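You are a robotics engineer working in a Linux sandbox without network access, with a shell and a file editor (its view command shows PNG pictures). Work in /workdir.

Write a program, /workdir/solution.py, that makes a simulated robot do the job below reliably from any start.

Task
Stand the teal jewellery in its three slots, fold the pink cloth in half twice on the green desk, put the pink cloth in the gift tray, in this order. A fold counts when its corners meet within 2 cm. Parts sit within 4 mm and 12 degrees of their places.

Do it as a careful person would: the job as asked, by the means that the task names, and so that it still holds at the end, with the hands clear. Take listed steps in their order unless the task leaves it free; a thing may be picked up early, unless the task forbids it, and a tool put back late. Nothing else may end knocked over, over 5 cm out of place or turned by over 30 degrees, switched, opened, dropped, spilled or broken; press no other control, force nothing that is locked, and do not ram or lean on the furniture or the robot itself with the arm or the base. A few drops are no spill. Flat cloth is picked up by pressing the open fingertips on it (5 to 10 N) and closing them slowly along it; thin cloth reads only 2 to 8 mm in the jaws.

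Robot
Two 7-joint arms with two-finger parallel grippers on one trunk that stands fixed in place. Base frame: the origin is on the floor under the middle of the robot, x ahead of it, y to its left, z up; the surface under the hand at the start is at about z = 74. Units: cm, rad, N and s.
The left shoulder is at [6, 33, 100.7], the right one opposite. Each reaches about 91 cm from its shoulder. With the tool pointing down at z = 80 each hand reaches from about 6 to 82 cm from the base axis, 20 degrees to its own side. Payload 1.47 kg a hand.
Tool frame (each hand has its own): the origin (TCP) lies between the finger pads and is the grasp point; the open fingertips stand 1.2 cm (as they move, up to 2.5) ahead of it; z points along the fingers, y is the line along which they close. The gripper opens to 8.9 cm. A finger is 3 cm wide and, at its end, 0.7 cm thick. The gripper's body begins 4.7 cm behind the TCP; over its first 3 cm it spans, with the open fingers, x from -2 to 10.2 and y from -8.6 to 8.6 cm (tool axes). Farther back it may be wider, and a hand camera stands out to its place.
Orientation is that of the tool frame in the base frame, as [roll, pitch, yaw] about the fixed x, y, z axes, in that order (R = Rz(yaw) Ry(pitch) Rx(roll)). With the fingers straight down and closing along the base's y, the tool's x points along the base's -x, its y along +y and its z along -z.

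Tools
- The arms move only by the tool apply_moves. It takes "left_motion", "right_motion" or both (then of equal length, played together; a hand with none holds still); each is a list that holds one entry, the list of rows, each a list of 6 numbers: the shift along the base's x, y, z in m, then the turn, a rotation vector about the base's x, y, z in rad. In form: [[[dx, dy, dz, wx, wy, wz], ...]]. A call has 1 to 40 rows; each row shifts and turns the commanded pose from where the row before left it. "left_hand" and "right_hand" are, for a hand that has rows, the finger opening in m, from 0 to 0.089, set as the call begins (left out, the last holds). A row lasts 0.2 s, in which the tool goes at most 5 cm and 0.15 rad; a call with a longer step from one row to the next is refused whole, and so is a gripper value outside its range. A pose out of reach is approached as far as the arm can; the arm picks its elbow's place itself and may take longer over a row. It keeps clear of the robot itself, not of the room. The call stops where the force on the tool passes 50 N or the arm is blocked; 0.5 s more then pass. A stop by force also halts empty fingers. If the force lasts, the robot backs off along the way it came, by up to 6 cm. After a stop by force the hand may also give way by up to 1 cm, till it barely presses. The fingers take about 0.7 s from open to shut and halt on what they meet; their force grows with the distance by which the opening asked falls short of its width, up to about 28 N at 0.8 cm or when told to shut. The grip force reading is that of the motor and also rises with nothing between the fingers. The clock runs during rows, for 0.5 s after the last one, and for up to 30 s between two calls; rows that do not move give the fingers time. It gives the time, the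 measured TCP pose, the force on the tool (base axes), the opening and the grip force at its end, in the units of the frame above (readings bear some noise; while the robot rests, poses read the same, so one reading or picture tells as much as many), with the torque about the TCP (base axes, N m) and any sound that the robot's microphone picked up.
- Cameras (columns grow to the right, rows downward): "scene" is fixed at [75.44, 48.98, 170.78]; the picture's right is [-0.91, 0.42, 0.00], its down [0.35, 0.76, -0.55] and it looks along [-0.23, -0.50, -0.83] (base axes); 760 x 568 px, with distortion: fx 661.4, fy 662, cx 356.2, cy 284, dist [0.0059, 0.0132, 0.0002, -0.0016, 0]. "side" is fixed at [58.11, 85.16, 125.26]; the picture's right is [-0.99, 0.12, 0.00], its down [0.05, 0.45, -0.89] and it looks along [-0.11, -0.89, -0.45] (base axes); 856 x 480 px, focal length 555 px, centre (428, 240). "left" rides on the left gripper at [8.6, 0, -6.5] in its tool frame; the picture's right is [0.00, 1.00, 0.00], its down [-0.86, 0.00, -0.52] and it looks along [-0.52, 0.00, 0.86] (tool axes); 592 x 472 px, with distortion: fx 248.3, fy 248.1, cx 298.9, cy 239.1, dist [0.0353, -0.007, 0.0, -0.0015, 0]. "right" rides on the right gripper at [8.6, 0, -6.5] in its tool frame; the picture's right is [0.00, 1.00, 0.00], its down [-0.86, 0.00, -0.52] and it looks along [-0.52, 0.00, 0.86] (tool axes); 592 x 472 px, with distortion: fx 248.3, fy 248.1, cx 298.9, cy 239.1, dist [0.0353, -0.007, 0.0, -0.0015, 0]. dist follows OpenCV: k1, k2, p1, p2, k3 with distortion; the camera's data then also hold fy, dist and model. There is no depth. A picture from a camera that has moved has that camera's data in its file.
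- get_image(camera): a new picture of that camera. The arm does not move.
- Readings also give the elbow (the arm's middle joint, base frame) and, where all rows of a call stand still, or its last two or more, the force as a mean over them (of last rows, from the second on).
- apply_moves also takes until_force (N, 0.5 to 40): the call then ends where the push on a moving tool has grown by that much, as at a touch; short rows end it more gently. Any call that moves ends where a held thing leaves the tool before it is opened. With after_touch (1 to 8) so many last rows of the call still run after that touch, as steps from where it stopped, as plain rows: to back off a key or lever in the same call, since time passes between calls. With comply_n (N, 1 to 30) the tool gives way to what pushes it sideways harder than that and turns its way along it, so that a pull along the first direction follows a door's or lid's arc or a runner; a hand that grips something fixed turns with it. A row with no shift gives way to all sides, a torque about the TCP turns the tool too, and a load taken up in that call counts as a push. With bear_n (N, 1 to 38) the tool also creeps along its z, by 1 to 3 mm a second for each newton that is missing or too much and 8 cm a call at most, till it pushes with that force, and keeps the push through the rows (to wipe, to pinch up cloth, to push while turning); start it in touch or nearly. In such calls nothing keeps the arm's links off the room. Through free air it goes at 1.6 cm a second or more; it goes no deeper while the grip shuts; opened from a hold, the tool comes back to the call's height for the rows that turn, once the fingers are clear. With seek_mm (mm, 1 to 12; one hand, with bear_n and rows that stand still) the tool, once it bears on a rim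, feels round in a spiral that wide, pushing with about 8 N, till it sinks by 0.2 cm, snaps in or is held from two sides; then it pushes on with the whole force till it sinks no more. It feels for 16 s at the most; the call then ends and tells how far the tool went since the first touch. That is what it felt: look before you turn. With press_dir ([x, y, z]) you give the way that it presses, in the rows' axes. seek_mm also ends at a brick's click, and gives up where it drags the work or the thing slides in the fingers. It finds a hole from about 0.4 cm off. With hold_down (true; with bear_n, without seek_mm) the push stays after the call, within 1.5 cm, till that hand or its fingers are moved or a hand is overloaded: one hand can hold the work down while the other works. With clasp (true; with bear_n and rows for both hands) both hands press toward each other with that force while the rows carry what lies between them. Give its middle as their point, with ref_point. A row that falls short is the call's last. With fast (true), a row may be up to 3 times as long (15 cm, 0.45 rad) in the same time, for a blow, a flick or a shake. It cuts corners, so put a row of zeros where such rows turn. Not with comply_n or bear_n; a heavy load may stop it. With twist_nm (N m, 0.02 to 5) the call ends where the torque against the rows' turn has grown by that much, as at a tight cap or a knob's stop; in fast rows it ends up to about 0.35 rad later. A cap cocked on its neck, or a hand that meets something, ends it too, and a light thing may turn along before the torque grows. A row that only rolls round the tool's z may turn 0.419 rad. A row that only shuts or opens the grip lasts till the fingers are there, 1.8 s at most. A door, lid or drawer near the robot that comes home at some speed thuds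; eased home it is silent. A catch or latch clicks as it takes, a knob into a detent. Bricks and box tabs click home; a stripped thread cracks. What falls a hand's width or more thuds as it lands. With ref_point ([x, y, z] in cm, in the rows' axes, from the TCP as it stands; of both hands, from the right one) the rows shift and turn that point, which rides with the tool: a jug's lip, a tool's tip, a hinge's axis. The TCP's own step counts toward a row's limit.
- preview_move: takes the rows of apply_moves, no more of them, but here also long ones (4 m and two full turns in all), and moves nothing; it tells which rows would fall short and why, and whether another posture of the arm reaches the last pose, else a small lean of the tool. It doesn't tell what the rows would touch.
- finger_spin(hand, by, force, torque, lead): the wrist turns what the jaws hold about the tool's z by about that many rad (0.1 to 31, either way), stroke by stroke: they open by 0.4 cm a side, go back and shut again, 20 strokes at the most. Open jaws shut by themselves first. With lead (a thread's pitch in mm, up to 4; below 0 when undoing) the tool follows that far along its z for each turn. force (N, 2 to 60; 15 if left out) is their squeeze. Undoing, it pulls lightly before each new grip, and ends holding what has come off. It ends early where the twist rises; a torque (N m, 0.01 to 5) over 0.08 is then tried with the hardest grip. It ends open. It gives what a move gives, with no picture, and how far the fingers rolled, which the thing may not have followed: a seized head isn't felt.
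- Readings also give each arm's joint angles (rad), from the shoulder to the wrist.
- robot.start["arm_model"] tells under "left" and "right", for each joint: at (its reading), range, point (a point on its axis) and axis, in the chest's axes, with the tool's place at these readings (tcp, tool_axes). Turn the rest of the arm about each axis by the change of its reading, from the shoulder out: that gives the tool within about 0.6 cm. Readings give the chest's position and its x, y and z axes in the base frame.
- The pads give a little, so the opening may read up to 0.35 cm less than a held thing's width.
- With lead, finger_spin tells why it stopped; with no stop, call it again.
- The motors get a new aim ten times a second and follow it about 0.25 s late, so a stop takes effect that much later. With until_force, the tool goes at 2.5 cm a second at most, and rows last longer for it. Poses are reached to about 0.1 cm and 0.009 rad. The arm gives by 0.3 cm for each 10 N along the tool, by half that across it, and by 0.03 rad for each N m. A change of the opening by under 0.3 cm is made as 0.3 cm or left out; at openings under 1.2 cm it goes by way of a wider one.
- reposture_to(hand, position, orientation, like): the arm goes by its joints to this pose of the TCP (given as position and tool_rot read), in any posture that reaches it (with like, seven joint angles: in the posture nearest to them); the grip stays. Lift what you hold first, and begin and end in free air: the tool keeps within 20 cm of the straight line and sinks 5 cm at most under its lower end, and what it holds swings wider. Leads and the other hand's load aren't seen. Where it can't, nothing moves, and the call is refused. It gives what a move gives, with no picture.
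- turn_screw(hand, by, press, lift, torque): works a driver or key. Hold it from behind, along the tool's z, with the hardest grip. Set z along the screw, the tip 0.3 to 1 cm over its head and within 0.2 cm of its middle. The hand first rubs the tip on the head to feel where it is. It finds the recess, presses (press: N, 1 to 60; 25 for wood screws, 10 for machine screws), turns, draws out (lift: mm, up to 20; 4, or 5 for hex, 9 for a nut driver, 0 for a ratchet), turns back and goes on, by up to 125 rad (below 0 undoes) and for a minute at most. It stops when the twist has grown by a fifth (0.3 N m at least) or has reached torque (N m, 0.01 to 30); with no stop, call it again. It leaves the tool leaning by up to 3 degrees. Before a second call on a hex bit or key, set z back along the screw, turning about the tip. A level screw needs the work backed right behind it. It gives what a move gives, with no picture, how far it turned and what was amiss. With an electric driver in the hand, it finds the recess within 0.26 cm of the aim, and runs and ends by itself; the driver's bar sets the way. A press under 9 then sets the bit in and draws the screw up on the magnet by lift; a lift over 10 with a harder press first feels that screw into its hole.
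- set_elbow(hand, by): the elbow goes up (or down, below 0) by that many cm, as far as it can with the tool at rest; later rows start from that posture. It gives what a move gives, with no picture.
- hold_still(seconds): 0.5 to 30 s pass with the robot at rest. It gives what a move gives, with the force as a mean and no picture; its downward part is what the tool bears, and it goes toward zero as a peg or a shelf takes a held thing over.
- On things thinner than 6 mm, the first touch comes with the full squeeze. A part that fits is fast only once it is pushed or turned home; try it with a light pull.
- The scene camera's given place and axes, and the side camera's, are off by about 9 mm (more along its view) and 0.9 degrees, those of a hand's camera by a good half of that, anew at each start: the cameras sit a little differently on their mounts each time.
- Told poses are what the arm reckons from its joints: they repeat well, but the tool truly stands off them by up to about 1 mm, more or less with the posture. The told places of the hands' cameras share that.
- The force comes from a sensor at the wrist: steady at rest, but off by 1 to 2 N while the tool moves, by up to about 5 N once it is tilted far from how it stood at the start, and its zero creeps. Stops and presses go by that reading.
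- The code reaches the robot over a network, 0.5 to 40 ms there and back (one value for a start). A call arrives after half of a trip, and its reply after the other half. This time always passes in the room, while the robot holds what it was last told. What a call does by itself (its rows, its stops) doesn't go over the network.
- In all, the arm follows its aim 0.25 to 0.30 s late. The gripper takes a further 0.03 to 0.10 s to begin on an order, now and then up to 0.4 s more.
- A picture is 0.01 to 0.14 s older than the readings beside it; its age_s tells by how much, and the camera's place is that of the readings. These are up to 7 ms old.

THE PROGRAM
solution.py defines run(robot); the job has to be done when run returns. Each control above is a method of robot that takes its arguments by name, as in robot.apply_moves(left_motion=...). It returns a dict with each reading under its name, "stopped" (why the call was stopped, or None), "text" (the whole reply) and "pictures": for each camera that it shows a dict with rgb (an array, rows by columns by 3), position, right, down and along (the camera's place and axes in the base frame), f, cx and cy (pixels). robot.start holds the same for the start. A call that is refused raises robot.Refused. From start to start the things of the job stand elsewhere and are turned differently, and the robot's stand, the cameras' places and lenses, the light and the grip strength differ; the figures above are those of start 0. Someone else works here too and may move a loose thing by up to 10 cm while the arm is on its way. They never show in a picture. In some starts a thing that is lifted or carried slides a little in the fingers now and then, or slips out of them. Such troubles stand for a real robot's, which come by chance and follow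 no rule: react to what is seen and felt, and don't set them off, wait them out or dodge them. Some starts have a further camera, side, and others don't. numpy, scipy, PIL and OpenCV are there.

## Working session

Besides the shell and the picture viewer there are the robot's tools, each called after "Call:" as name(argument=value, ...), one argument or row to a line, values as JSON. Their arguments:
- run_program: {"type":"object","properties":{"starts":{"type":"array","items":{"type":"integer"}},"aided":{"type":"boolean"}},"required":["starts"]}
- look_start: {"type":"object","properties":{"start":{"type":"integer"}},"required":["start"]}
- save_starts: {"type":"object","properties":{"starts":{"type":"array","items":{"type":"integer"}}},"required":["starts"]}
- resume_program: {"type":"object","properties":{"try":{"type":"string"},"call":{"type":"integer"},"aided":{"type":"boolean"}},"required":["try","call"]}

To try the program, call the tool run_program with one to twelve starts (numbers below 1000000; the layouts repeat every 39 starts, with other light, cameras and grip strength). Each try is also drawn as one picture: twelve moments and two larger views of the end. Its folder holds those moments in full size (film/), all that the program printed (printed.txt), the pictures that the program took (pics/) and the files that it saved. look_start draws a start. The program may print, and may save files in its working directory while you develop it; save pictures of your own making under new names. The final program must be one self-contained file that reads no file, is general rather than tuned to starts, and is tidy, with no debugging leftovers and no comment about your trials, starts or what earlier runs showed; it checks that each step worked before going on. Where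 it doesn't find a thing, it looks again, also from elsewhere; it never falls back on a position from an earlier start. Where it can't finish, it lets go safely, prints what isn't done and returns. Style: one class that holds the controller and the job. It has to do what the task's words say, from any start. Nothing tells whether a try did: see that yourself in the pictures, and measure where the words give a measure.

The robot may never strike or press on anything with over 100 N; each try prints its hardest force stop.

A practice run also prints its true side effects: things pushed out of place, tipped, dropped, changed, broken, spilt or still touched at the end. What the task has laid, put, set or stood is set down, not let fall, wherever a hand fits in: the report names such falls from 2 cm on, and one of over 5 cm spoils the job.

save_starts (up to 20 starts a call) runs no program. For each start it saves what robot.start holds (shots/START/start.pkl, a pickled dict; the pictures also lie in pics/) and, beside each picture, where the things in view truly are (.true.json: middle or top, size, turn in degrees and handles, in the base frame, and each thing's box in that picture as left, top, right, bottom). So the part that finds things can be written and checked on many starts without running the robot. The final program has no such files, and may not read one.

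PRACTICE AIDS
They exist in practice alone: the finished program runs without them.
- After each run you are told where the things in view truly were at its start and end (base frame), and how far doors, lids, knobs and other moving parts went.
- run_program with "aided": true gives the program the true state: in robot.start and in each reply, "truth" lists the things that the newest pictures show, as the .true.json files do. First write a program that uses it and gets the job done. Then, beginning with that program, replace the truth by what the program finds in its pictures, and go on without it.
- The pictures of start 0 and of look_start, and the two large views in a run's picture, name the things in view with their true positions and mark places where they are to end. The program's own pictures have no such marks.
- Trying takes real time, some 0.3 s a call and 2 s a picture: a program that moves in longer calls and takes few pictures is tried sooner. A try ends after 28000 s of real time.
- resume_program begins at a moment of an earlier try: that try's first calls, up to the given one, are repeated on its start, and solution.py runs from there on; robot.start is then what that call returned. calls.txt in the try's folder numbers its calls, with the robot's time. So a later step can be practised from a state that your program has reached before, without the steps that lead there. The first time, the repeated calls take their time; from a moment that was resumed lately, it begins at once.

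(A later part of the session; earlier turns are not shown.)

Call:
run_program(
  starts=[221,222,223,224,225,226,227,228,229,230,231,243],
  aided=true,
)

```text
start 221: the program ran to its end; ended at 593 s after 274 calls; force stops 0; side effects: none; picture: runs/064_start221/film.png
truly, at the start (base frame, cm): blue gift tray middle [49.5, -17.7, 75.4], turned -14.0 degrees; teal resin bangle middle [37.5, 26.7, 78.2], turned 100.0 degrees; teal resin ring middle [38.8, 19.4, 76.5], turned 100.0 degrees; teal resin pendant middle [39.7, 14.2, 76.7], turned 100.0 degrees; pink cloth middle [61.8, 19.8, 75.6], its own corners [[64.3, 10.0, 74.1], [56.7, 16.1, 74.1], [64.7, 31.3, 74.1], [68.5, 28.9, 74.1]], 27% lying open; green desk top [54.9, -6.2, 74.0], turned -90.0 degrees; gift tray top [48.6, -21.3, 74.4], turned -14.0 degrees; jewellery rest middle [38.4, 21.5, 75.0], turned -80.0 degrees; door lever middle [82.2, 56.2, 102.1], turned to -0.0 degrees (shut 0.0, open 40.0)
truly, at the end (base frame, cm): blue gift tray middle [49.5, -17.7, 75.4], turned -14.0 degrees; teal resin bangle middle [68.1, -18.7, 78.2], turned 70.0 degrees; teal resin ring middle [65.4, -26.0, 76.5], turned 70.0 degrees; teal resin pendant middle [63.5, -30.9, 76.7], turned 69.0 degrees; pink cloth middle [57.4, 18.3, 74.5], its own corners [[53.3, 10.6, 74.1], [56.7, 24.0, 75.5], [58.2, 33.1, 74.3], [43.1, 17.5, 74.1]], 44% lying open; green desk top [54.9, -6.2, 74.0], turned -90.0 degrees; gift tray top [48.6, -21.3, 74.4], turned -14.0 degrees; jewellery rest middle [66.1, -24.1, 75.0], turned -110.0 degrees; door lever middle [82.2, 56.2, 102.1], turned to -0.0 degrees (shut 0.0, open 40.0)
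truly, parts that move: door lever turns from 0 (shut) to 40 (open) degrees: -0 at the start, -0 to -0 on the way, -0 at the end
0.26 a 0.87 D 0.38 a 0.47 s 0.65 F 0.66 F 0.96 N F 0.97 med 0.98 F 0.97 N fid 0.5 sed 0.29 ao 0.35 a

start 222: the program ran to its end; ended at 584 s after 271 calls; force stops 0; side effects: none; picture: runs/064_start222/film.png
truly, at the start (base frame, cm): blue gift tray middle [44.6, -28.1, 75.4], turned -8.0 degrees; teal resin bangle middle [34.0, 20.0, 78.2], turned 107.0 degrees; teal resin ring middle [36.3, 12.9, 76.5], turned 107.0 degrees; teal resin pendant middle [37.9, 7.9, 76.7], turned 107.0 degrees; pink cloth middle [54.7, 21.5, 75.9], its own corners [[62.9, 13.9, 74.1], [52.4, 17.6, 74.1], [53.6, 31.9, 74.1], [49.7, 29.0, 76.9]], 20% lying open; green desk top [49.9, -6.2, 74.0], turned -90.0 degrees; gift tray top [44.0, -31.8, 74.4], turned -8.0 degrees; jewellery rest middle [35.6, 15.0, 75.0], turned -73.0 degrees
truly, at the end (base frame, cm): blue gift tray middle [51.0, -36.8, 75.4], turned -16.0 degrees; teal resin bangle middle [62.4, -28.7, 81.0], turned 78.0 degrees; teal resin ring middle [60.9, -35.9, 79.3], turned 78.0 degrees; teal resin pendant middle [59.8, -40.9, 79.5], turned 78.0 degrees; pink cloth middle [36.1, 9.0, 74.4], its own corners [[28.2, 21.3, 74.7], [30.0, -4.5, 74.5], [29.4, -3.7, 76.0], [32.1, 23.8, 74.1]], 46% lying open; green desk top [49.9, -6.2, 74.0], turned -90.0 degrees; gift tray top [50.0, -40.4, 74.4], turned -16.0 degrees; jewellery rest middle [61.3, -33.8, 77.8], turned -102.0 degrees
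0.18 so 0.61 D 0.75 A 0.93 B 1.0 N A 0.96 med 0.96 F 1.0 N fid 0.51 s 0.48 so 0.47 ao 0.47 s

start 223: the program ran to its end; ended at 584 s after 269 calls; force stops 0; side effects: none; picture: runs/064_start223/film.png
truly, at the start (base frame, cm): blue gift tray middle [60.8, -22.6, 75.4], turned -87.0 degrees; teal resin bangle middle [44.7, 15.6, 78.2], turned 114.0 degrees; teal resin ring middle [47.7, 8.8, 76.5], turned 114.0 degrees; teal resin pendant middle [49.8, 3.9, 76.7], turned 114.0 degrees; pink cloth middle [64.2, 14.6, 75.9], its own corners [[70.9, 2.9, 74.1], [61.6, 11.3, 74.0], [66.2, 25.7, 74.1], [61.0, 23.4, 76.0]], 23% lying open; green desk top [59.9, -16.2, 74.0], turned -90.0 degrees; gift tray top [57.1, -22.8, 74.4], turned -87.0 degrees; jewellery rest middle [46.8, 10.8, 75.0], turned -66.0 degrees
truly, at the end (base frame, cm): blue gift tray middle [60.8, -22.6, 75.4], turned -87.0 degrees; teal resin bangle middle [40.4, -27.6, 78.2], turned 98.0 degrees; teal resin ring middle [41.4, -34.9, 76.5], turned 99.0 degrees; teal resin pendant middle [42.2, -40.1, 76.7], turned 98.0 degrees; pink cloth middle [47.5, 6.5, 74.1], its own corners [[33.4, 19.9, 71.7], [36.2, -6.2, 75.0], [63.0, -6.5, 74.1], [60.4, 19.3, 74.1]], 95% lying open; green desk top [59.9, -16.2, 74.0], turned -90.0 degrees; gift tray top [57.1, -22.8, 74.4], turned -87.0 degrees; jewellery rest middle [41.1, -32.8, 75.0], turned -82.0 degrees; door lever middle [87.2, 46.2, 102.1], turned to -0.0 degrees (shut 0.0, open 40.0)
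truly, parts that move: door lever turns from 0 (shut) to 40 (open) degrees: -0 at the start, -0 to -0 on the way, -0 at the end
0.21 so 0.81 D 0.86 A 0.35 ao 0.45 a 0.8 F 0.86 C 0.97 med 0.99 A 0.87 A 0.95 med 0.97 F 0.97 med

start 224: the program ran to its end; ended at 591 s after 282 calls; force stops 0; side effects: none; picture: runs/064_start224/film.png
truly, at the start (base frame, cm): blue gift tray middle [59.0, -27.1, 75.4], turned -165.0 degrees; teal resin bangle middle [46.6, 16.1, 78.2], turned 112.0 degrees; teal resin ring middle [49.4, 9.2, 76.5], turned 112.0 degrees; teal resin pendant middle [51.4, 4.3, 76.7], turned 112.0 degrees; pink cloth middle [63.3, 14.2, 75.8], its own corners [[66.2, 4.8, 74.1], [58.2, 10.3, 74.1], [66.2, 23.8, 74.1], [68.0, 20.0, 74.1]], 22% lying open; green desk top [59.9, -6.2, 74.0], turned -90.0 degrees; gift tray top [58.1, -23.5, 74.4], turned -165.0 degrees; jewellery rest middle [48.6, 11.3, 75.0], turned -68.0 degrees; door lever middle [87.2, 56.2, 102.1], turned to -0.0 degrees (shut 0.0, open 40.0)
truly, at the end (base frame, cm): blue gift tray middle [59.0, -27.1, 75.4], turned -165.0 degrees; teal resin bangle middle [40.3, -20.6, 78.2], turned 97.0 degrees; teal resin ring middle [41.3, -27.9, 76.5], turned 97.0 degrees; teal resin pendant middle [42.0, -33.1, 76.7], turned 97.0 degrees; pink cloth middle [54.2, 11.5, 74.2], its own corners [[67.3, -3.9, 74.1], [40.3, -0.2, 75.1], [41.6, 27.5, 74.1], [67.8, 22.8, 74.1]], 92% lying open; green desk top [59.9, -6.2, 74.0], turned -90.0 degrees; gift tray top [58.1, -23.5, 74.4], turned -165.0 degrees; jewellery rest middle [41.0, -25.9, 75.0], turned -83.0 degrees; door lever middle [87.2, 56.2, 102.1], turned to -0.0 degrees (shut 0.0, open 40.0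)
truly, parts that move: door lever turns from 0 (shut) to 40 (open) degrees: -0 at the start, -0 to -0 on the way, -0 at the end
0.21 s 0.43 so 0.44 so 0.83 D 0.82 C 0.9 C 0.93 C 0.34 ao 0.36 a 0.68 F 0.79 B 0.92 med 0.96 D

start 225: the program ran to its end; ended at 96 s after 58 calls; force stops 0; side effects: none; picture: runs/064_start225/film.png
truly, at the start (base frame, cm): blue gift tray middle [50.4, -29.4, 75.4], turned -149.0 degrees; teal resin bangle middle [38.4, 17.7, 78.2], turned 96.0 degrees; teal resin ring middle [39.1, 10.3, 76.5], turned 96.0 degrees; teal resin pendant middle [39.7, 5.0, 76.7], turned 96.0 degrees; pink cloth middle [55.0, 20.1, 75.7], its own corners [[59.7, 11.8, 74.1], [50.1, 17.6, 74.1], [55.6, 32.0, 74.1], [63.0, 29.7, 74.1]], 27% lying open; green desk top [54.9, -6.2, 74.0], turned -90.0 degrees; gift tray top [48.5, -26.2, 74.4], turned -149.0 degrees; jewellery rest middle [38.9, 12.5, 75.0], turned -84.0 degrees
truly, at the end (base frame, cm): blue gift tray middle [50.4, -29.4, 75.4], turned -149.0 degrees; teal resin bangle middle [38.5, 17.7, 78.2], turned 96.0 degrees; teal resin ring middle [39.1, 10.3, 76.5], turned 96.0 degrees; teal resin pendant middle [39.7, 5.0, 76.7], turned 96.0 degrees; pink cloth middle [55.0, 20.1, 75.7], its own corners [[59.7, 11.8, 74.1], [50.1, 17.6, 74.1], [55.6, 32.0, 74.1], [63.0, 29.7, 74.1]], 27% lying open; green desk top [54.9, -6.2, 74.0], turned -90.0 degrees; gift tray top [48.5, -26.2, 74.4], turned -149.0 degrees; jewellery rest middle [38.9, 12.5, 75.0], turned -84.0 degrees
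self.bench())
                                         ~~~~~~~~~~~~~~^^
  File "solution.py", line 994, in park_rest
    return self.relocate("rest", goal, self.lift_between(rest, goal))
           ~~~~~~~~~~~~~^^^^^^^^^^^^^^^^^^^^^^^^^^^^^^^^^^^^^^^^^^^^^
  File "solution.py", line 966, in relocate
    raise RuntimeError(f"the {name} could not be moved")
RuntimeError: the rest could not be moved

start 226: the program ran to its end; ended at 566 s after 265 calls; force stops 0; side effects: none; picture: runs/064_start226/film.png
truly, at the start (base frame, cm): blue gift tray middle [56.5, -36.8, 75.4], turned -7.0 degrees; teal resin bangle middle [48.3, 17.1, 78.2], turned 73.0 degrees; teal resin ring middle [46.1, 10.0, 76.5], turned 73.0 degrees; teal resin pendant middle [44.5, 4.9, 76.7], turned 73.0 degrees; pink cloth middle [61.5, 12.2, 75.7], its own corners [[62.5, 1.9, 74.1], [55.5, 10.9, 74.2], [65.6, 21.6, 74.1], [68.3, 19.9, 74.1]], 25% lying open; green desk top [59.9, -11.2, 74.0], turned -90.0 degrees; gift tray top [56.1, -40.5, 74.4], turned -7.0 degrees; jewellery rest middle [46.7, 12.1, 75.0], turned -107.0 degrees
truly, at the end (base frame, cm): blue gift tray middle [56.5, -36.8, 75.4], turned -7.0 degrees; teal resin bangle middle [39.7, -18.1, 78.2], turned 88.0 degrees; teal resin ring middle [39.4, -25.5, 76.5], turned 88.0 degrees; teal resin pendant middle [39.2, -30.8, 76.7], turned 87.0 degrees; pink cloth middle [54.2, 8.3, 74.2], its own corners [[40.3, 1.3, 74.2], [68.5, -1.0, 75.4], [68.6, 22.2, 74.1], [39.7, 21.8, 74.1]], 84% lying open; green desk top [59.9, -11.2, 74.0], turned -90.0 degrees; gift tray top [56.1, -40.5, 74.4], turned -7.0 degrees; jewellery rest middle [39.5, -23.4, 75.0], turned -92.0 degrees; door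 lever middle [87.2, 51.2, 102.1], turned to -0.0 degrees (shut 0.0, open 40.0)
truly, parts that move: door lever turns from 0 (shut) to 40 (open) degrees: -0 at the start, -0 to -0 on the way, -0 at the end
0.23 s 0.78 B 0.79 C 0.95 F 0.98 N C 1.0 N B 1.0 N B 0.99 N D 0.58 a 0.34 so 0.61 D 0.77 B

start 227: the program ran to its end; ended at 594 s after 268 calls; force stops 0; side effects: none; picture: runs/064_start227/film.png
truly, at the start (base frame, cm): blue gift tray middle [67.2, -30.1, 75.4], turned 136.0 degrees; teal resin bangle middle [47.3, 19.5, 78.2], turned 96.0 degrees; teal resin ring middle [48.0, 12.1, 76.5], turned 96.0 degrees; teal resin pendant middle [48.6, 6.8, 76.7], turned 96.0 degrees; pink cloth middle [68.6, 6.0, 75.7], its own corners [[74.0, -3.7, 74.1], [65.5, 1.6, 74.1], [71.7, 17.6, 74.1], [70.9, 14.1, 74.2]], 23% lying open; green desk top [64.9, -11.2, 74.0], turned -90.0 degrees; gift tray top [69.8, -27.5, 74.4], turned 136.0 degrees; jewellery rest middle [47.8, 14.3, 75.0], turned -84.0 degrees
truly, at the end (base frame, cm): blue gift tray middle [67.2, -30.1, 75.4], turned 136.0 degrees; teal resin bangle middle [45.6, -36.0, 78.2], turned 96.0 degrees; teal resin ring middle [46.3, -43.2, 76.5], turned 96.0 degrees; teal resin pendant middle [47.0, -48.6, 76.7], turned 97.0 degrees; pink cloth middle [59.9, 11.2, 74.2], its own corners [[73.7, -3.7, 74.4], [45.8, -3.3, 74.1], [46.0, 25.6, 74.5], [74.6, 24.9, 74.1]], 93% lying open; green desk top [64.9, -11.2, 74.0], turned -90.0 degrees; gift tray top [69.8, -27.5, 74.4], turned 136.0 degrees; door lever middle [92.2, 51.2, 102.1], turned to -0.0 degrees (shut 0.0, open 40.0); jewellery rest middle [46.1, -41.2, 75.0], turned -84.0 degrees
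truly, parts that move: door lever turns from 0 (shut) to 40 (open) degrees: -0 at the start, -0 to -0 on the way, -0 at the end
0.21 ao 0.78 B 0.87 F 0.98 N D 0.91 F 0.3 s 0.44 s 0.66 D 0.35 s 0.3 a 0.48 ao 0.71 A

start 228: the program ran to its end; ended at 637 s after 295 calls; force stops 0; side effects: none; picture: runs/064_start228/film.png
truly, at the start (base frame, cm): blue gift tray middle [59.2, -22.8, 75.4], turned -121.0 degrees; teal resin bangle middle [52.8, 25.8, 78.2], turned 82.0 degrees; teal resin ring middle [51.9, 18.4, 76.5], turned 82.0 degrees; teal resin pendant middle [51.2, 13.2, 76.7], turned 82.0 degrees; pink cloth middle [69.1, 20.6, 75.5], its own corners [[74.7, 10.1, 74.1], [66.3, 15.3, 74.1], [66.0, 33.4, 74.1], [70.9, 29.9, 74.4]], 30% lying open; green desk top [59.9, -6.2, 74.0], turned -90.0 degrees; gift tray top [56.1, -20.9, 74.4], turned -121.0 degrees; jewellery rest middle [52.2, 20.6, 75.0], turned -98.0 degrees
truly, at the end (base frame, cm): blue gift tray middle [59.2, -22.8, 75.4], turned -121.0 degrees; teal resin bangle middle [42.1, -33.2, 78.2], turned 127.0 degrees; teal resin ring middle [46.9, -39.5, 76.5], turned 127.0 degrees; teal resin pendant middle [50.1, -43.7, 76.7], turned 126.0 degrees; pink cloth middle [56.9, -19.4, 74.7], its own corners [[66.8, -17.3, 75.5], [66.3, -17.0, 74.5], [66.3, -17.0, 74.6], [66.4, -16.7, 74.7]], 27% lying open; green desk top [59.9, -6.2, 74.0], turned -90.0 degrees; gift tray top [56.1, -20.9, 74.4], turned -121.0 degrees; jewellery rest middle [45.5, -37.8, 75.0], turned -53.0 degrees
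truly, parts that move: door lever turns from 0 (shut) to 40 (open) degrees: -0 at the start, -0 to -0 on the way, -0 at the end
0.3 so 0.37 a 0.96 med 0.98 D 0.31 s 0.45 a 0.81 F 0.95 F 0.94 med 0.97 F 0.91 A 0.97 med 0.97 N fid 0.5 sed 0.26 pak pad 0.27 OK 0.7

start 229: the program ran to its end; ended at 587 s after 279 calls; force stops 0; side effects: none; picture: runs/064_start229/film.png
truly, at the start (base frame, cm): blue gift tray middle [60.5, -36.4, 75.4], turned -45.0 degrees; teal resin bangle middle [50.5, 15.3, 78.2], turned 87.0 degrees; teal resin ring middle [50.1, 7.9, 76.5], turned 87.0 degrees; teal resin pendant middle [49.8, 2.6, 76.7], turned 87.0 degrees; pink cloth middle [64.5, 7.3, 76.4], its own corners [[66.5, -3.9, 74.1], [60.6, 4.7, 74.2], [73.3, 14.3, 74.1], [63.5, 15.9, 75.8]], 20% lying open; green desk top [64.9, -16.2, 74.0], turned -90.0 degrees; gift tray top [57.9, -39.0, 74.4], turned -45.0 degrees; jewellery rest middle [50.2, 10.1, 75.0], turned -93.0 degrees
truly, at the end (base frame, cm): blue gift tray middle [60.5, -36.4, 75.4], turned -45.0 degrees; teal resin bangle middle [79.8, -42.6, 78.2], turned 43.0 degrees; teal resin ring middle [74.4, -47.6, 76.5], turned 43.0 degrees; teal resin pendant middle [70.5, -51.2, 76.7], turned 43.0 degrees; pink cloth middle [60.3, 3.1, 74.2], its own corners [[74.5, -10.4, 74.1], [46.3, -10.7, 74.6], [46.1, 17.6, 74.6], [73.5, 17.3, 75.0]], 93% lying open; green desk top [64.9, -16.2, 74.0], turned -90.0 degrees; gift tray top [57.9, -39.0, 74.4], turned -45.0 degrees; jewellery rest middle [76.0, -46.2, 75.0], turned -137.0 degrees; door lever middle [92.2, 46.2, 102.1], turned to -0.0 degrees (shut 0.0, open 40.0)
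truly, parts that move: door lever turns from 0 (shut) to 40 (open) degrees: -0 at the start, -0 to -0 on the way, -0 at the end
0.18 so 0.33 ao 0.37 so 0.42 so 0.73 C 0.75 B 0.74 F 0.96 med 0.99 N fid 0.51 sed 0.31 so 0.44 s 0.62 B

start 230: the program ran to its end; ended at 583 s after 265 calls; force stops 0; side effects: none; picture: runs/064_start230/film.png
truly, at the start (base frame, cm): blue gift tray middle [71.8, -16.5, 75.4], turned 21.0 degrees; teal resin bangle middle [55.2, 23.2, 78.2], turned 118.0 degrees; teal resin ring middle [58.7, 16.7, 76.5], turned 118.0 degrees; teal resin pendant middle [61.2, 12.0, 76.7], turned 118.0 degrees; pink cloth middle [72.9, 22.3, 75.9], its own corners [[76.3, 13.0, 74.1], [68.0, 20.2, 74.1], [75.6, 33.9, 74.1], [73.7, 31.6, 77.1]], 22% lying open; green desk top [69.9, -6.2, 74.0], turned -90.0 degrees; gift tray top [73.1, -20.0, 74.4], turned 21.0 degrees; jewellery rest middle [57.7, 18.6, 75.0], turned -62.0 degrees
truly, at the end (base frame, cm): blue gift tray middle [71.8, -16.5, 75.4], turned 21.0 degrees; teal resin bangle middle [51.1, -17.6, 78.2], turned 118.0 degrees; teal resin ring middle [54.8, -24.5, 76.5], turned 118.0 degrees; teal resin pendant middle [57.3, -29.3, 76.7], turned 118.0 degrees; pink cloth middle [53.3, 29.9, 74.8], its own corners [[50.5, 34.5, 74.3], [60.9, 28.8, 74.9], [63.3, 18.5, 74.1], [54.5, 29.2, 75.0]], 35% lying open; green desk top [69.9, -6.2, 74.0], turned -90.0 degrees; gift tray top [73.1, -20.0, 74.4], turned 21.0 degrees
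truly, parts that move: door lever turns from 0 (shut) to 40 (open) degrees: -0 at the start, -0 to -0 on the way, -0 at the end
0.2 a 0.6 a 0.86 B 1.0 N D 0.58 so 0.7 B 0.71 B 0.79 B 0.54 so 0.25 s 0.53 s 0.66 D

start 231: the program ran to its end; ended at 590 s after 276 calls; force stops 0; side effects: none; picture: runs/064_start231/film.png
truly, at the start (base frame, cm): blue gift tray middle [65.5, -24.6, 75.4], turned 135.0 degrees; teal resin bangle middle [45.4, 23.8, 78.2], turned 92.0 degrees; teal resin ring middle [45.7, 16.4, 76.5], turned 92.0 degrees; teal resin pendant middle [45.9, 11.1, 76.7], turned 92.0 degrees; pink cloth middle [67.6, 22.8, 75.7], its own corners [[72.4, 14.1, 74.1], [63.4, 19.3, 74.1], [68.7, 35.4, 74.1], [62.2, 29.6, 77.6]], 23% lying open; green desk top [64.9, -6.2, 74.0], turned -90.0 degrees; gift tray top [68.1, -22.0, 74.4], turned 135.0 degrees; jewellery rest middle [45.6, 18.5, 75.0], turned -88.0 degrees
truly, at the end (base frame, cm): blue gift tray middle [65.5, -24.6, 75.4], turned 135.0 degrees; teal resin bangle middle [79.8, -34.9, 78.2], turned 47.0 degrees; teal resin ring middle [74.5, -40.6, 76.5], turned 47.0 degrees; teal resin pendant middle [70.8, -44.6, 76.7], turned 47.0 degrees; pink cloth middle [59.4, 13.7, 74.2], its own corners [[72.8, 28.9, 74.4], [75.1, 0.8, 74.1], [46.2, -1.8, 74.2], [44.1, 27.3, 74.1]], 97% lying open; green desk top [64.9, -6.2, 74.0], turned -90.0 degrees; gift tray top [68.1, -22.0, 74.4], turned 135.0 degrees; door lever middle [92.2, 56.2, 102.1], turned to -0.0 degrees (shut 0.0, open 40.0); jewellery rest middle [75.9, -39.1, 75.0], turned -133.0 degrees
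truly, parts that move: door lever turns from 0 (shut) to 40 (open) degrees: -0 at the start, -0 to -0 on the way, -0 at the end
0.2 so 0.62 D 0.87 D 0.92 D 0.86 F 0.86 A 0.39 a 0.47 s 0.61 C 0.9 B 0.91 B 0.94 med 0.98 N C

start 243: the program ran to its end; ended at 590 s after 282 calls; force stops 0; side effects: none; picture: runs/064_start243/film.png
truly, at the start (base frame, cm): blue gift tray middle [73.8, -28.5, 75.4], turned 50.0 degrees; teal resin bangle middle [55.8, 21.9, 78.2], turned 89.0 degrees; teal resin ring middle [55.7, 14.5, 76.5], turned 89.0 degrees; teal resin pendant middle [55.7, 9.2, 76.7], turned 89.0 degrees; pink cloth middle [76.7, 14.3, 75.8], its own corners [[83.7, 7.3, 74.1], [74.1, 12.8, 74.2], [75.3, 26.0, 74.1], [84.8, 22.6, 74.1]], 24% lying open; green desk top [74.9, -1.2, 74.0], turned -90.0 degrees; gift tray top [76.6, -30.8, 74.4], turned 50.0 degrees; jewellery rest middle [55.8, 16.7, 75.0], turned -91.0 degrees
truly, at the end (base frame, cm): blue gift tray middle [73.8, -28.5, 75.4], turned 50.0 degrees; teal resin bangle middle [68.0, -4.4, 78.2], turned 0.0 degrees; teal resin ring middle [60.2, -4.3, 76.5], turned -1.0 degrees; teal resin pendant middle [54.9, -4.2, 76.7], turned 0.0 degrees; pink cloth middle [61.3, 19.3, 74.7], its own corners [[67.5, 12.9, 74.1], [57.4, 7.9, 74.7], [51.5, 34.1, 74.1], [78.4, 26.1, 74.1]], 60% lying open; green desk top [74.9, -1.2, 74.0], turned -90.0 degrees; gift tray top [76.6, -30.8, 74.4], turned 50.0 degrees; jewellery rest middle [62.2, -4.3, 75.0], turned 179.0 degrees
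truly, parts that move: door lever turns from 0 (shut) to 40 (open) degrees: -0 at the start, -0 to -0 on the way, -0 at the end
0.22 s 0.17 s 0.47 s 0.86 F 0.84 A 0.87 C 0.93 A 0.94 A 0.96 N fid 0.49 sed so 0.46 so 0.48 s 0.85 A
```

```bash
cd /workdir; for s in 221 222 228 229 243; do echo == $s; awk '/R first_fold begin/{on=1} /pair/{on=0} on' runs/064_start$s/log.txt | grep -E " R V| NEAT|PINCH|ridge|TOP|peek" | sed 's/  */ /g; s/TOP \([0-9]*\) \([0-9.]*\) \[\[.*\]\] /TOP \1 \2 /; s/^ *[0-9.]* #//' | awk '/TOP/{t++} t>=1' | cut -c1-170 | head -9; done; grep -E "relocated" runs/064_start225/log.txt; grep -E " apply r" runs/064_start225/log.txt | sed -n '8,16p' | sed 's/  */ /g; s/ q \[[^]]*\]//' | cut -c1-130
```

```text
== 221
215 TOP 11 0.5 [29.1, 0.1, 29.1, 0.8, 29.0, 29.2]
215 NEAT 1 [-0.14 0.05 -0.21 0.41] [0.72 0.32 0.24 0.87]
215 R V 1.9
221 PINCH ['left', 'right'] 0.25 0.25
223 peek [[26.5, 18.4, 76.8], [25.8, 17.2, 77.0], [27.8, 13.8, 73.3], [25.6, 12.6, 73.1]] [26.4 16.63 89.32 -0. ] [26.39 7.98 89.68 -0. ]
224 peek [[34.7, 19.3, 74.9], [34.8, 18.4, 75.0], [31.5, 13.7, 74.7], [30.9, 12.6, 74.7]] [46.87 16.67 75.69 0. ] [46.88 8.02 76.12 -0. ]
229 TOP 12 0.29 [0.9, 5.8, 1.2, 7.7, 6.5, 7.0]
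229 NEAT 2 [ 3.07 1.81 -0.72 1.97] [2.09 1.39 0.36 0.67]
229 NEAT 1 [ 3.07 -12.79 -0.72 -12.63] [2.09 1.39 0.36 0.67]
== 222
198 TOP 9 0.51 [27.6, 1.9, 28.6, 0.3, 28.5, 27.7]
198 NEAT 1 [ 0.61 0.54 -0.08 0.15] [2.06 0.42 0.2 0.79]
198 NEAT 0 [-13.99 0.54 -14.68 0.15] [2.06 0.42 0.2 0.79]
== 228
263 TOP 14 0.5 [28.9, 0.6, 29.1, 0.2, 29.3, 28.7]
263 NEAT 1 [-0.1 -0.08 -0.06 -0.06] [0.21 0.31 0.33 0.71]
263 R V 1.2
269 PINCH ['left', 'right'] 0.48 0.32
271 peek [[29.7, 14.0, 76.1], [32.5, 13.3, 76.5], [31.9, 13.0, 75.7], [30.2, 13.2, 75.7]] [31.38 11.69 89.17 0.01] [31.43 2.88 89.8 0. ]
272 peek [[38.7, 14.0, 74.9], [39.6, 13.8, 74.1], [39.0, 13.2, 74.1], [38.8, 13.6, 74.1]] [51.84 11.56 74.91 0.01] [51.86 2.96 75.53 0.01]
277 TOP 15 0.26 [0.9, 0.8, 0.5, 0.3, 0.9, 0.8]
277 NEAT 2 [ 0.58 0.2 -0.14 0.15] [0.23 0.26 0.34 0.56]
283 ridge 0.28
== 229
198 TOP 10 0.51 [28.2, 1.7, 29.2, 1.3, 29.4, 28.1]
198 NEAT 1 [ 0.2 0.09 -0. 0.81] [0.84 0.3 0.21 0.58]
198 R V 1.2
204 PINCH ['left', 'right'] 0.21 0.16
206 peek [[34.4, -10.0, 69.5], [43.0, -9.6, 74.9], [37.1, 1.0, 76.4], [36.4, 0.4, 75.9]] [36.42 -0.69 89.12 0. ] [36.53 -9.51 89.81 0. ]
207 peek [[37.7, -9.0, 73.6], [46.4, -9.2, 74.0], [44.6, 0.6, 74.1], [44.1, 1.4, 74.1]] [56.89 -0.88 74.95 -0. ] [56.89 -9.65 75.49 0. ]
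212 TOP 11 0.31 [8.8, 10.0, 0.9, 12.2, 11.8, 10.8]
212 NEAT 2 [21.86 20.06 -1.56 -3.54] [ 0.21 19.6 0.4 0.83]
212 NEAT 1 [ 21.86 5.46 -1.56 -18.14] [ 0.21 19.6 0.4 0.83]
== 243
208 TOP 10 0.49 [29.0, 1.1, 29.0, 0.9, 29.9, 28.2]
208 NEAT 1 [ 0.65 0.62 -0.71 -0.59] [0.82 1.21 0.21 0.73]
208 R V 1.9
  45.4 #25 relocated rest [-25.43  29.87  -0.52]
  62.4 #36 relocated rest [-25.35  29.88  -0.52]
  79.3 #47 relocated rest [-25.34  29.88  -0.52]
  96.5 #58 relocated rest [-25.32  29.88  -0.52]
 38.9 #21 apply r n4 [39.08 9.62 85.49] F [0.7 0.9 0.6] w 8.87 0.2 
 42.8 #22 apply r n17 [ 60.58 -19.2 97.71] F [-0.1 -0.1 0.1] w 8.87 0.1 
 45.4 #24 apply r n8 [ 40.04 -26.22 104.44] F [ 0. -0.5 0.8] w 8.87 0.0 
 46.5 #26 apply r n1 [ 40.04 -26.21 104.47] F [-0.2 -0.4 0.9] w 8.87 0.0 
 50.1 #27 apply r n15 [38.66 15.63 87.04] F [0.8 1.3 0.6] w 8.87 0.0 
 52.7 #30 apply r n5 [39.25 8.83 80.21] F [1. 1.2 0.4] w 8.87 0.1 
 54.8 #31 apply r n7 [39.22 8.77 77.64] F [0.8 1.2 1.4] w 8.87 0.0 stopped in row 7 (right hand): the force on the tool changed by
 56.1 #32 apply r n4 [39.14 8.73 85.65] F [1. 1.2 0.2] w 8.87 0.1 
 59.8 #33 apply r n16 [ 60.64 -19.29 97.65] F [-0.2 -0.2 0.5] w 8.87 0.0 
```

```bash
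cd /workdir && ls dev | head -100 && wc -l dev/part_*.py && ls runs | tail -20
```

```text
__pycache__
arms.pkl
ba022.pkl
build.py
cam.py
colstat.py
crop.py
hang.py
jaws.py
job.py
kin.py
lib.py
m.py
montage.py
off.py
old_cloth_033.py
old_cloth_058.py
old_cloth_060.py
old_cloth_062.py
part_cloth.py
part_debug.py
part_head.py
part_jewel.py
part_motion.py
part_tail.py
part_vision.py
reach.py
rows.py
seg.py
snaps.py
t10.py
t2.py
t3.py
t4.py
t5.py
t6.py
t7.py
t8.py
t9.py
t_ba.py
t_crop.py
t_feat.py
t_fit.py
t_fit2.py
t_geo.py
t_match.py
t_occ.py
t_out.py
t_pack.py
t_pairs.py
t_pairs2.py
t_plan.py
t_tips.py
t_why.py
top.py
tops.py
truth.py
variants.json
vis.py
x1.py
x10.py
x11.py
x12.py
x13.py
x14.py
x15.py
x2.py
x3.py
x4.py
x5.py
x6.py
x7.py
x8.py
x9.py
  471 dev/part_cloth.py
   82 dev/part_debug.py
  176 dev/part_head.py
  443 dev/part_jewel.py
  144 dev/part_motion.py
   35 dev/part_tail.py
  241 dev/part_vision.py
 1592 total
063_start213
063_start214
063_start215
063_start216
063_start217
063_start218
063_start219
063_start220
064_start221
064_start222
064_start223
064_start224
064_start225
064_start226
064_start227
064_start228
064_start229
064_start230
064_start231
064_start243
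```

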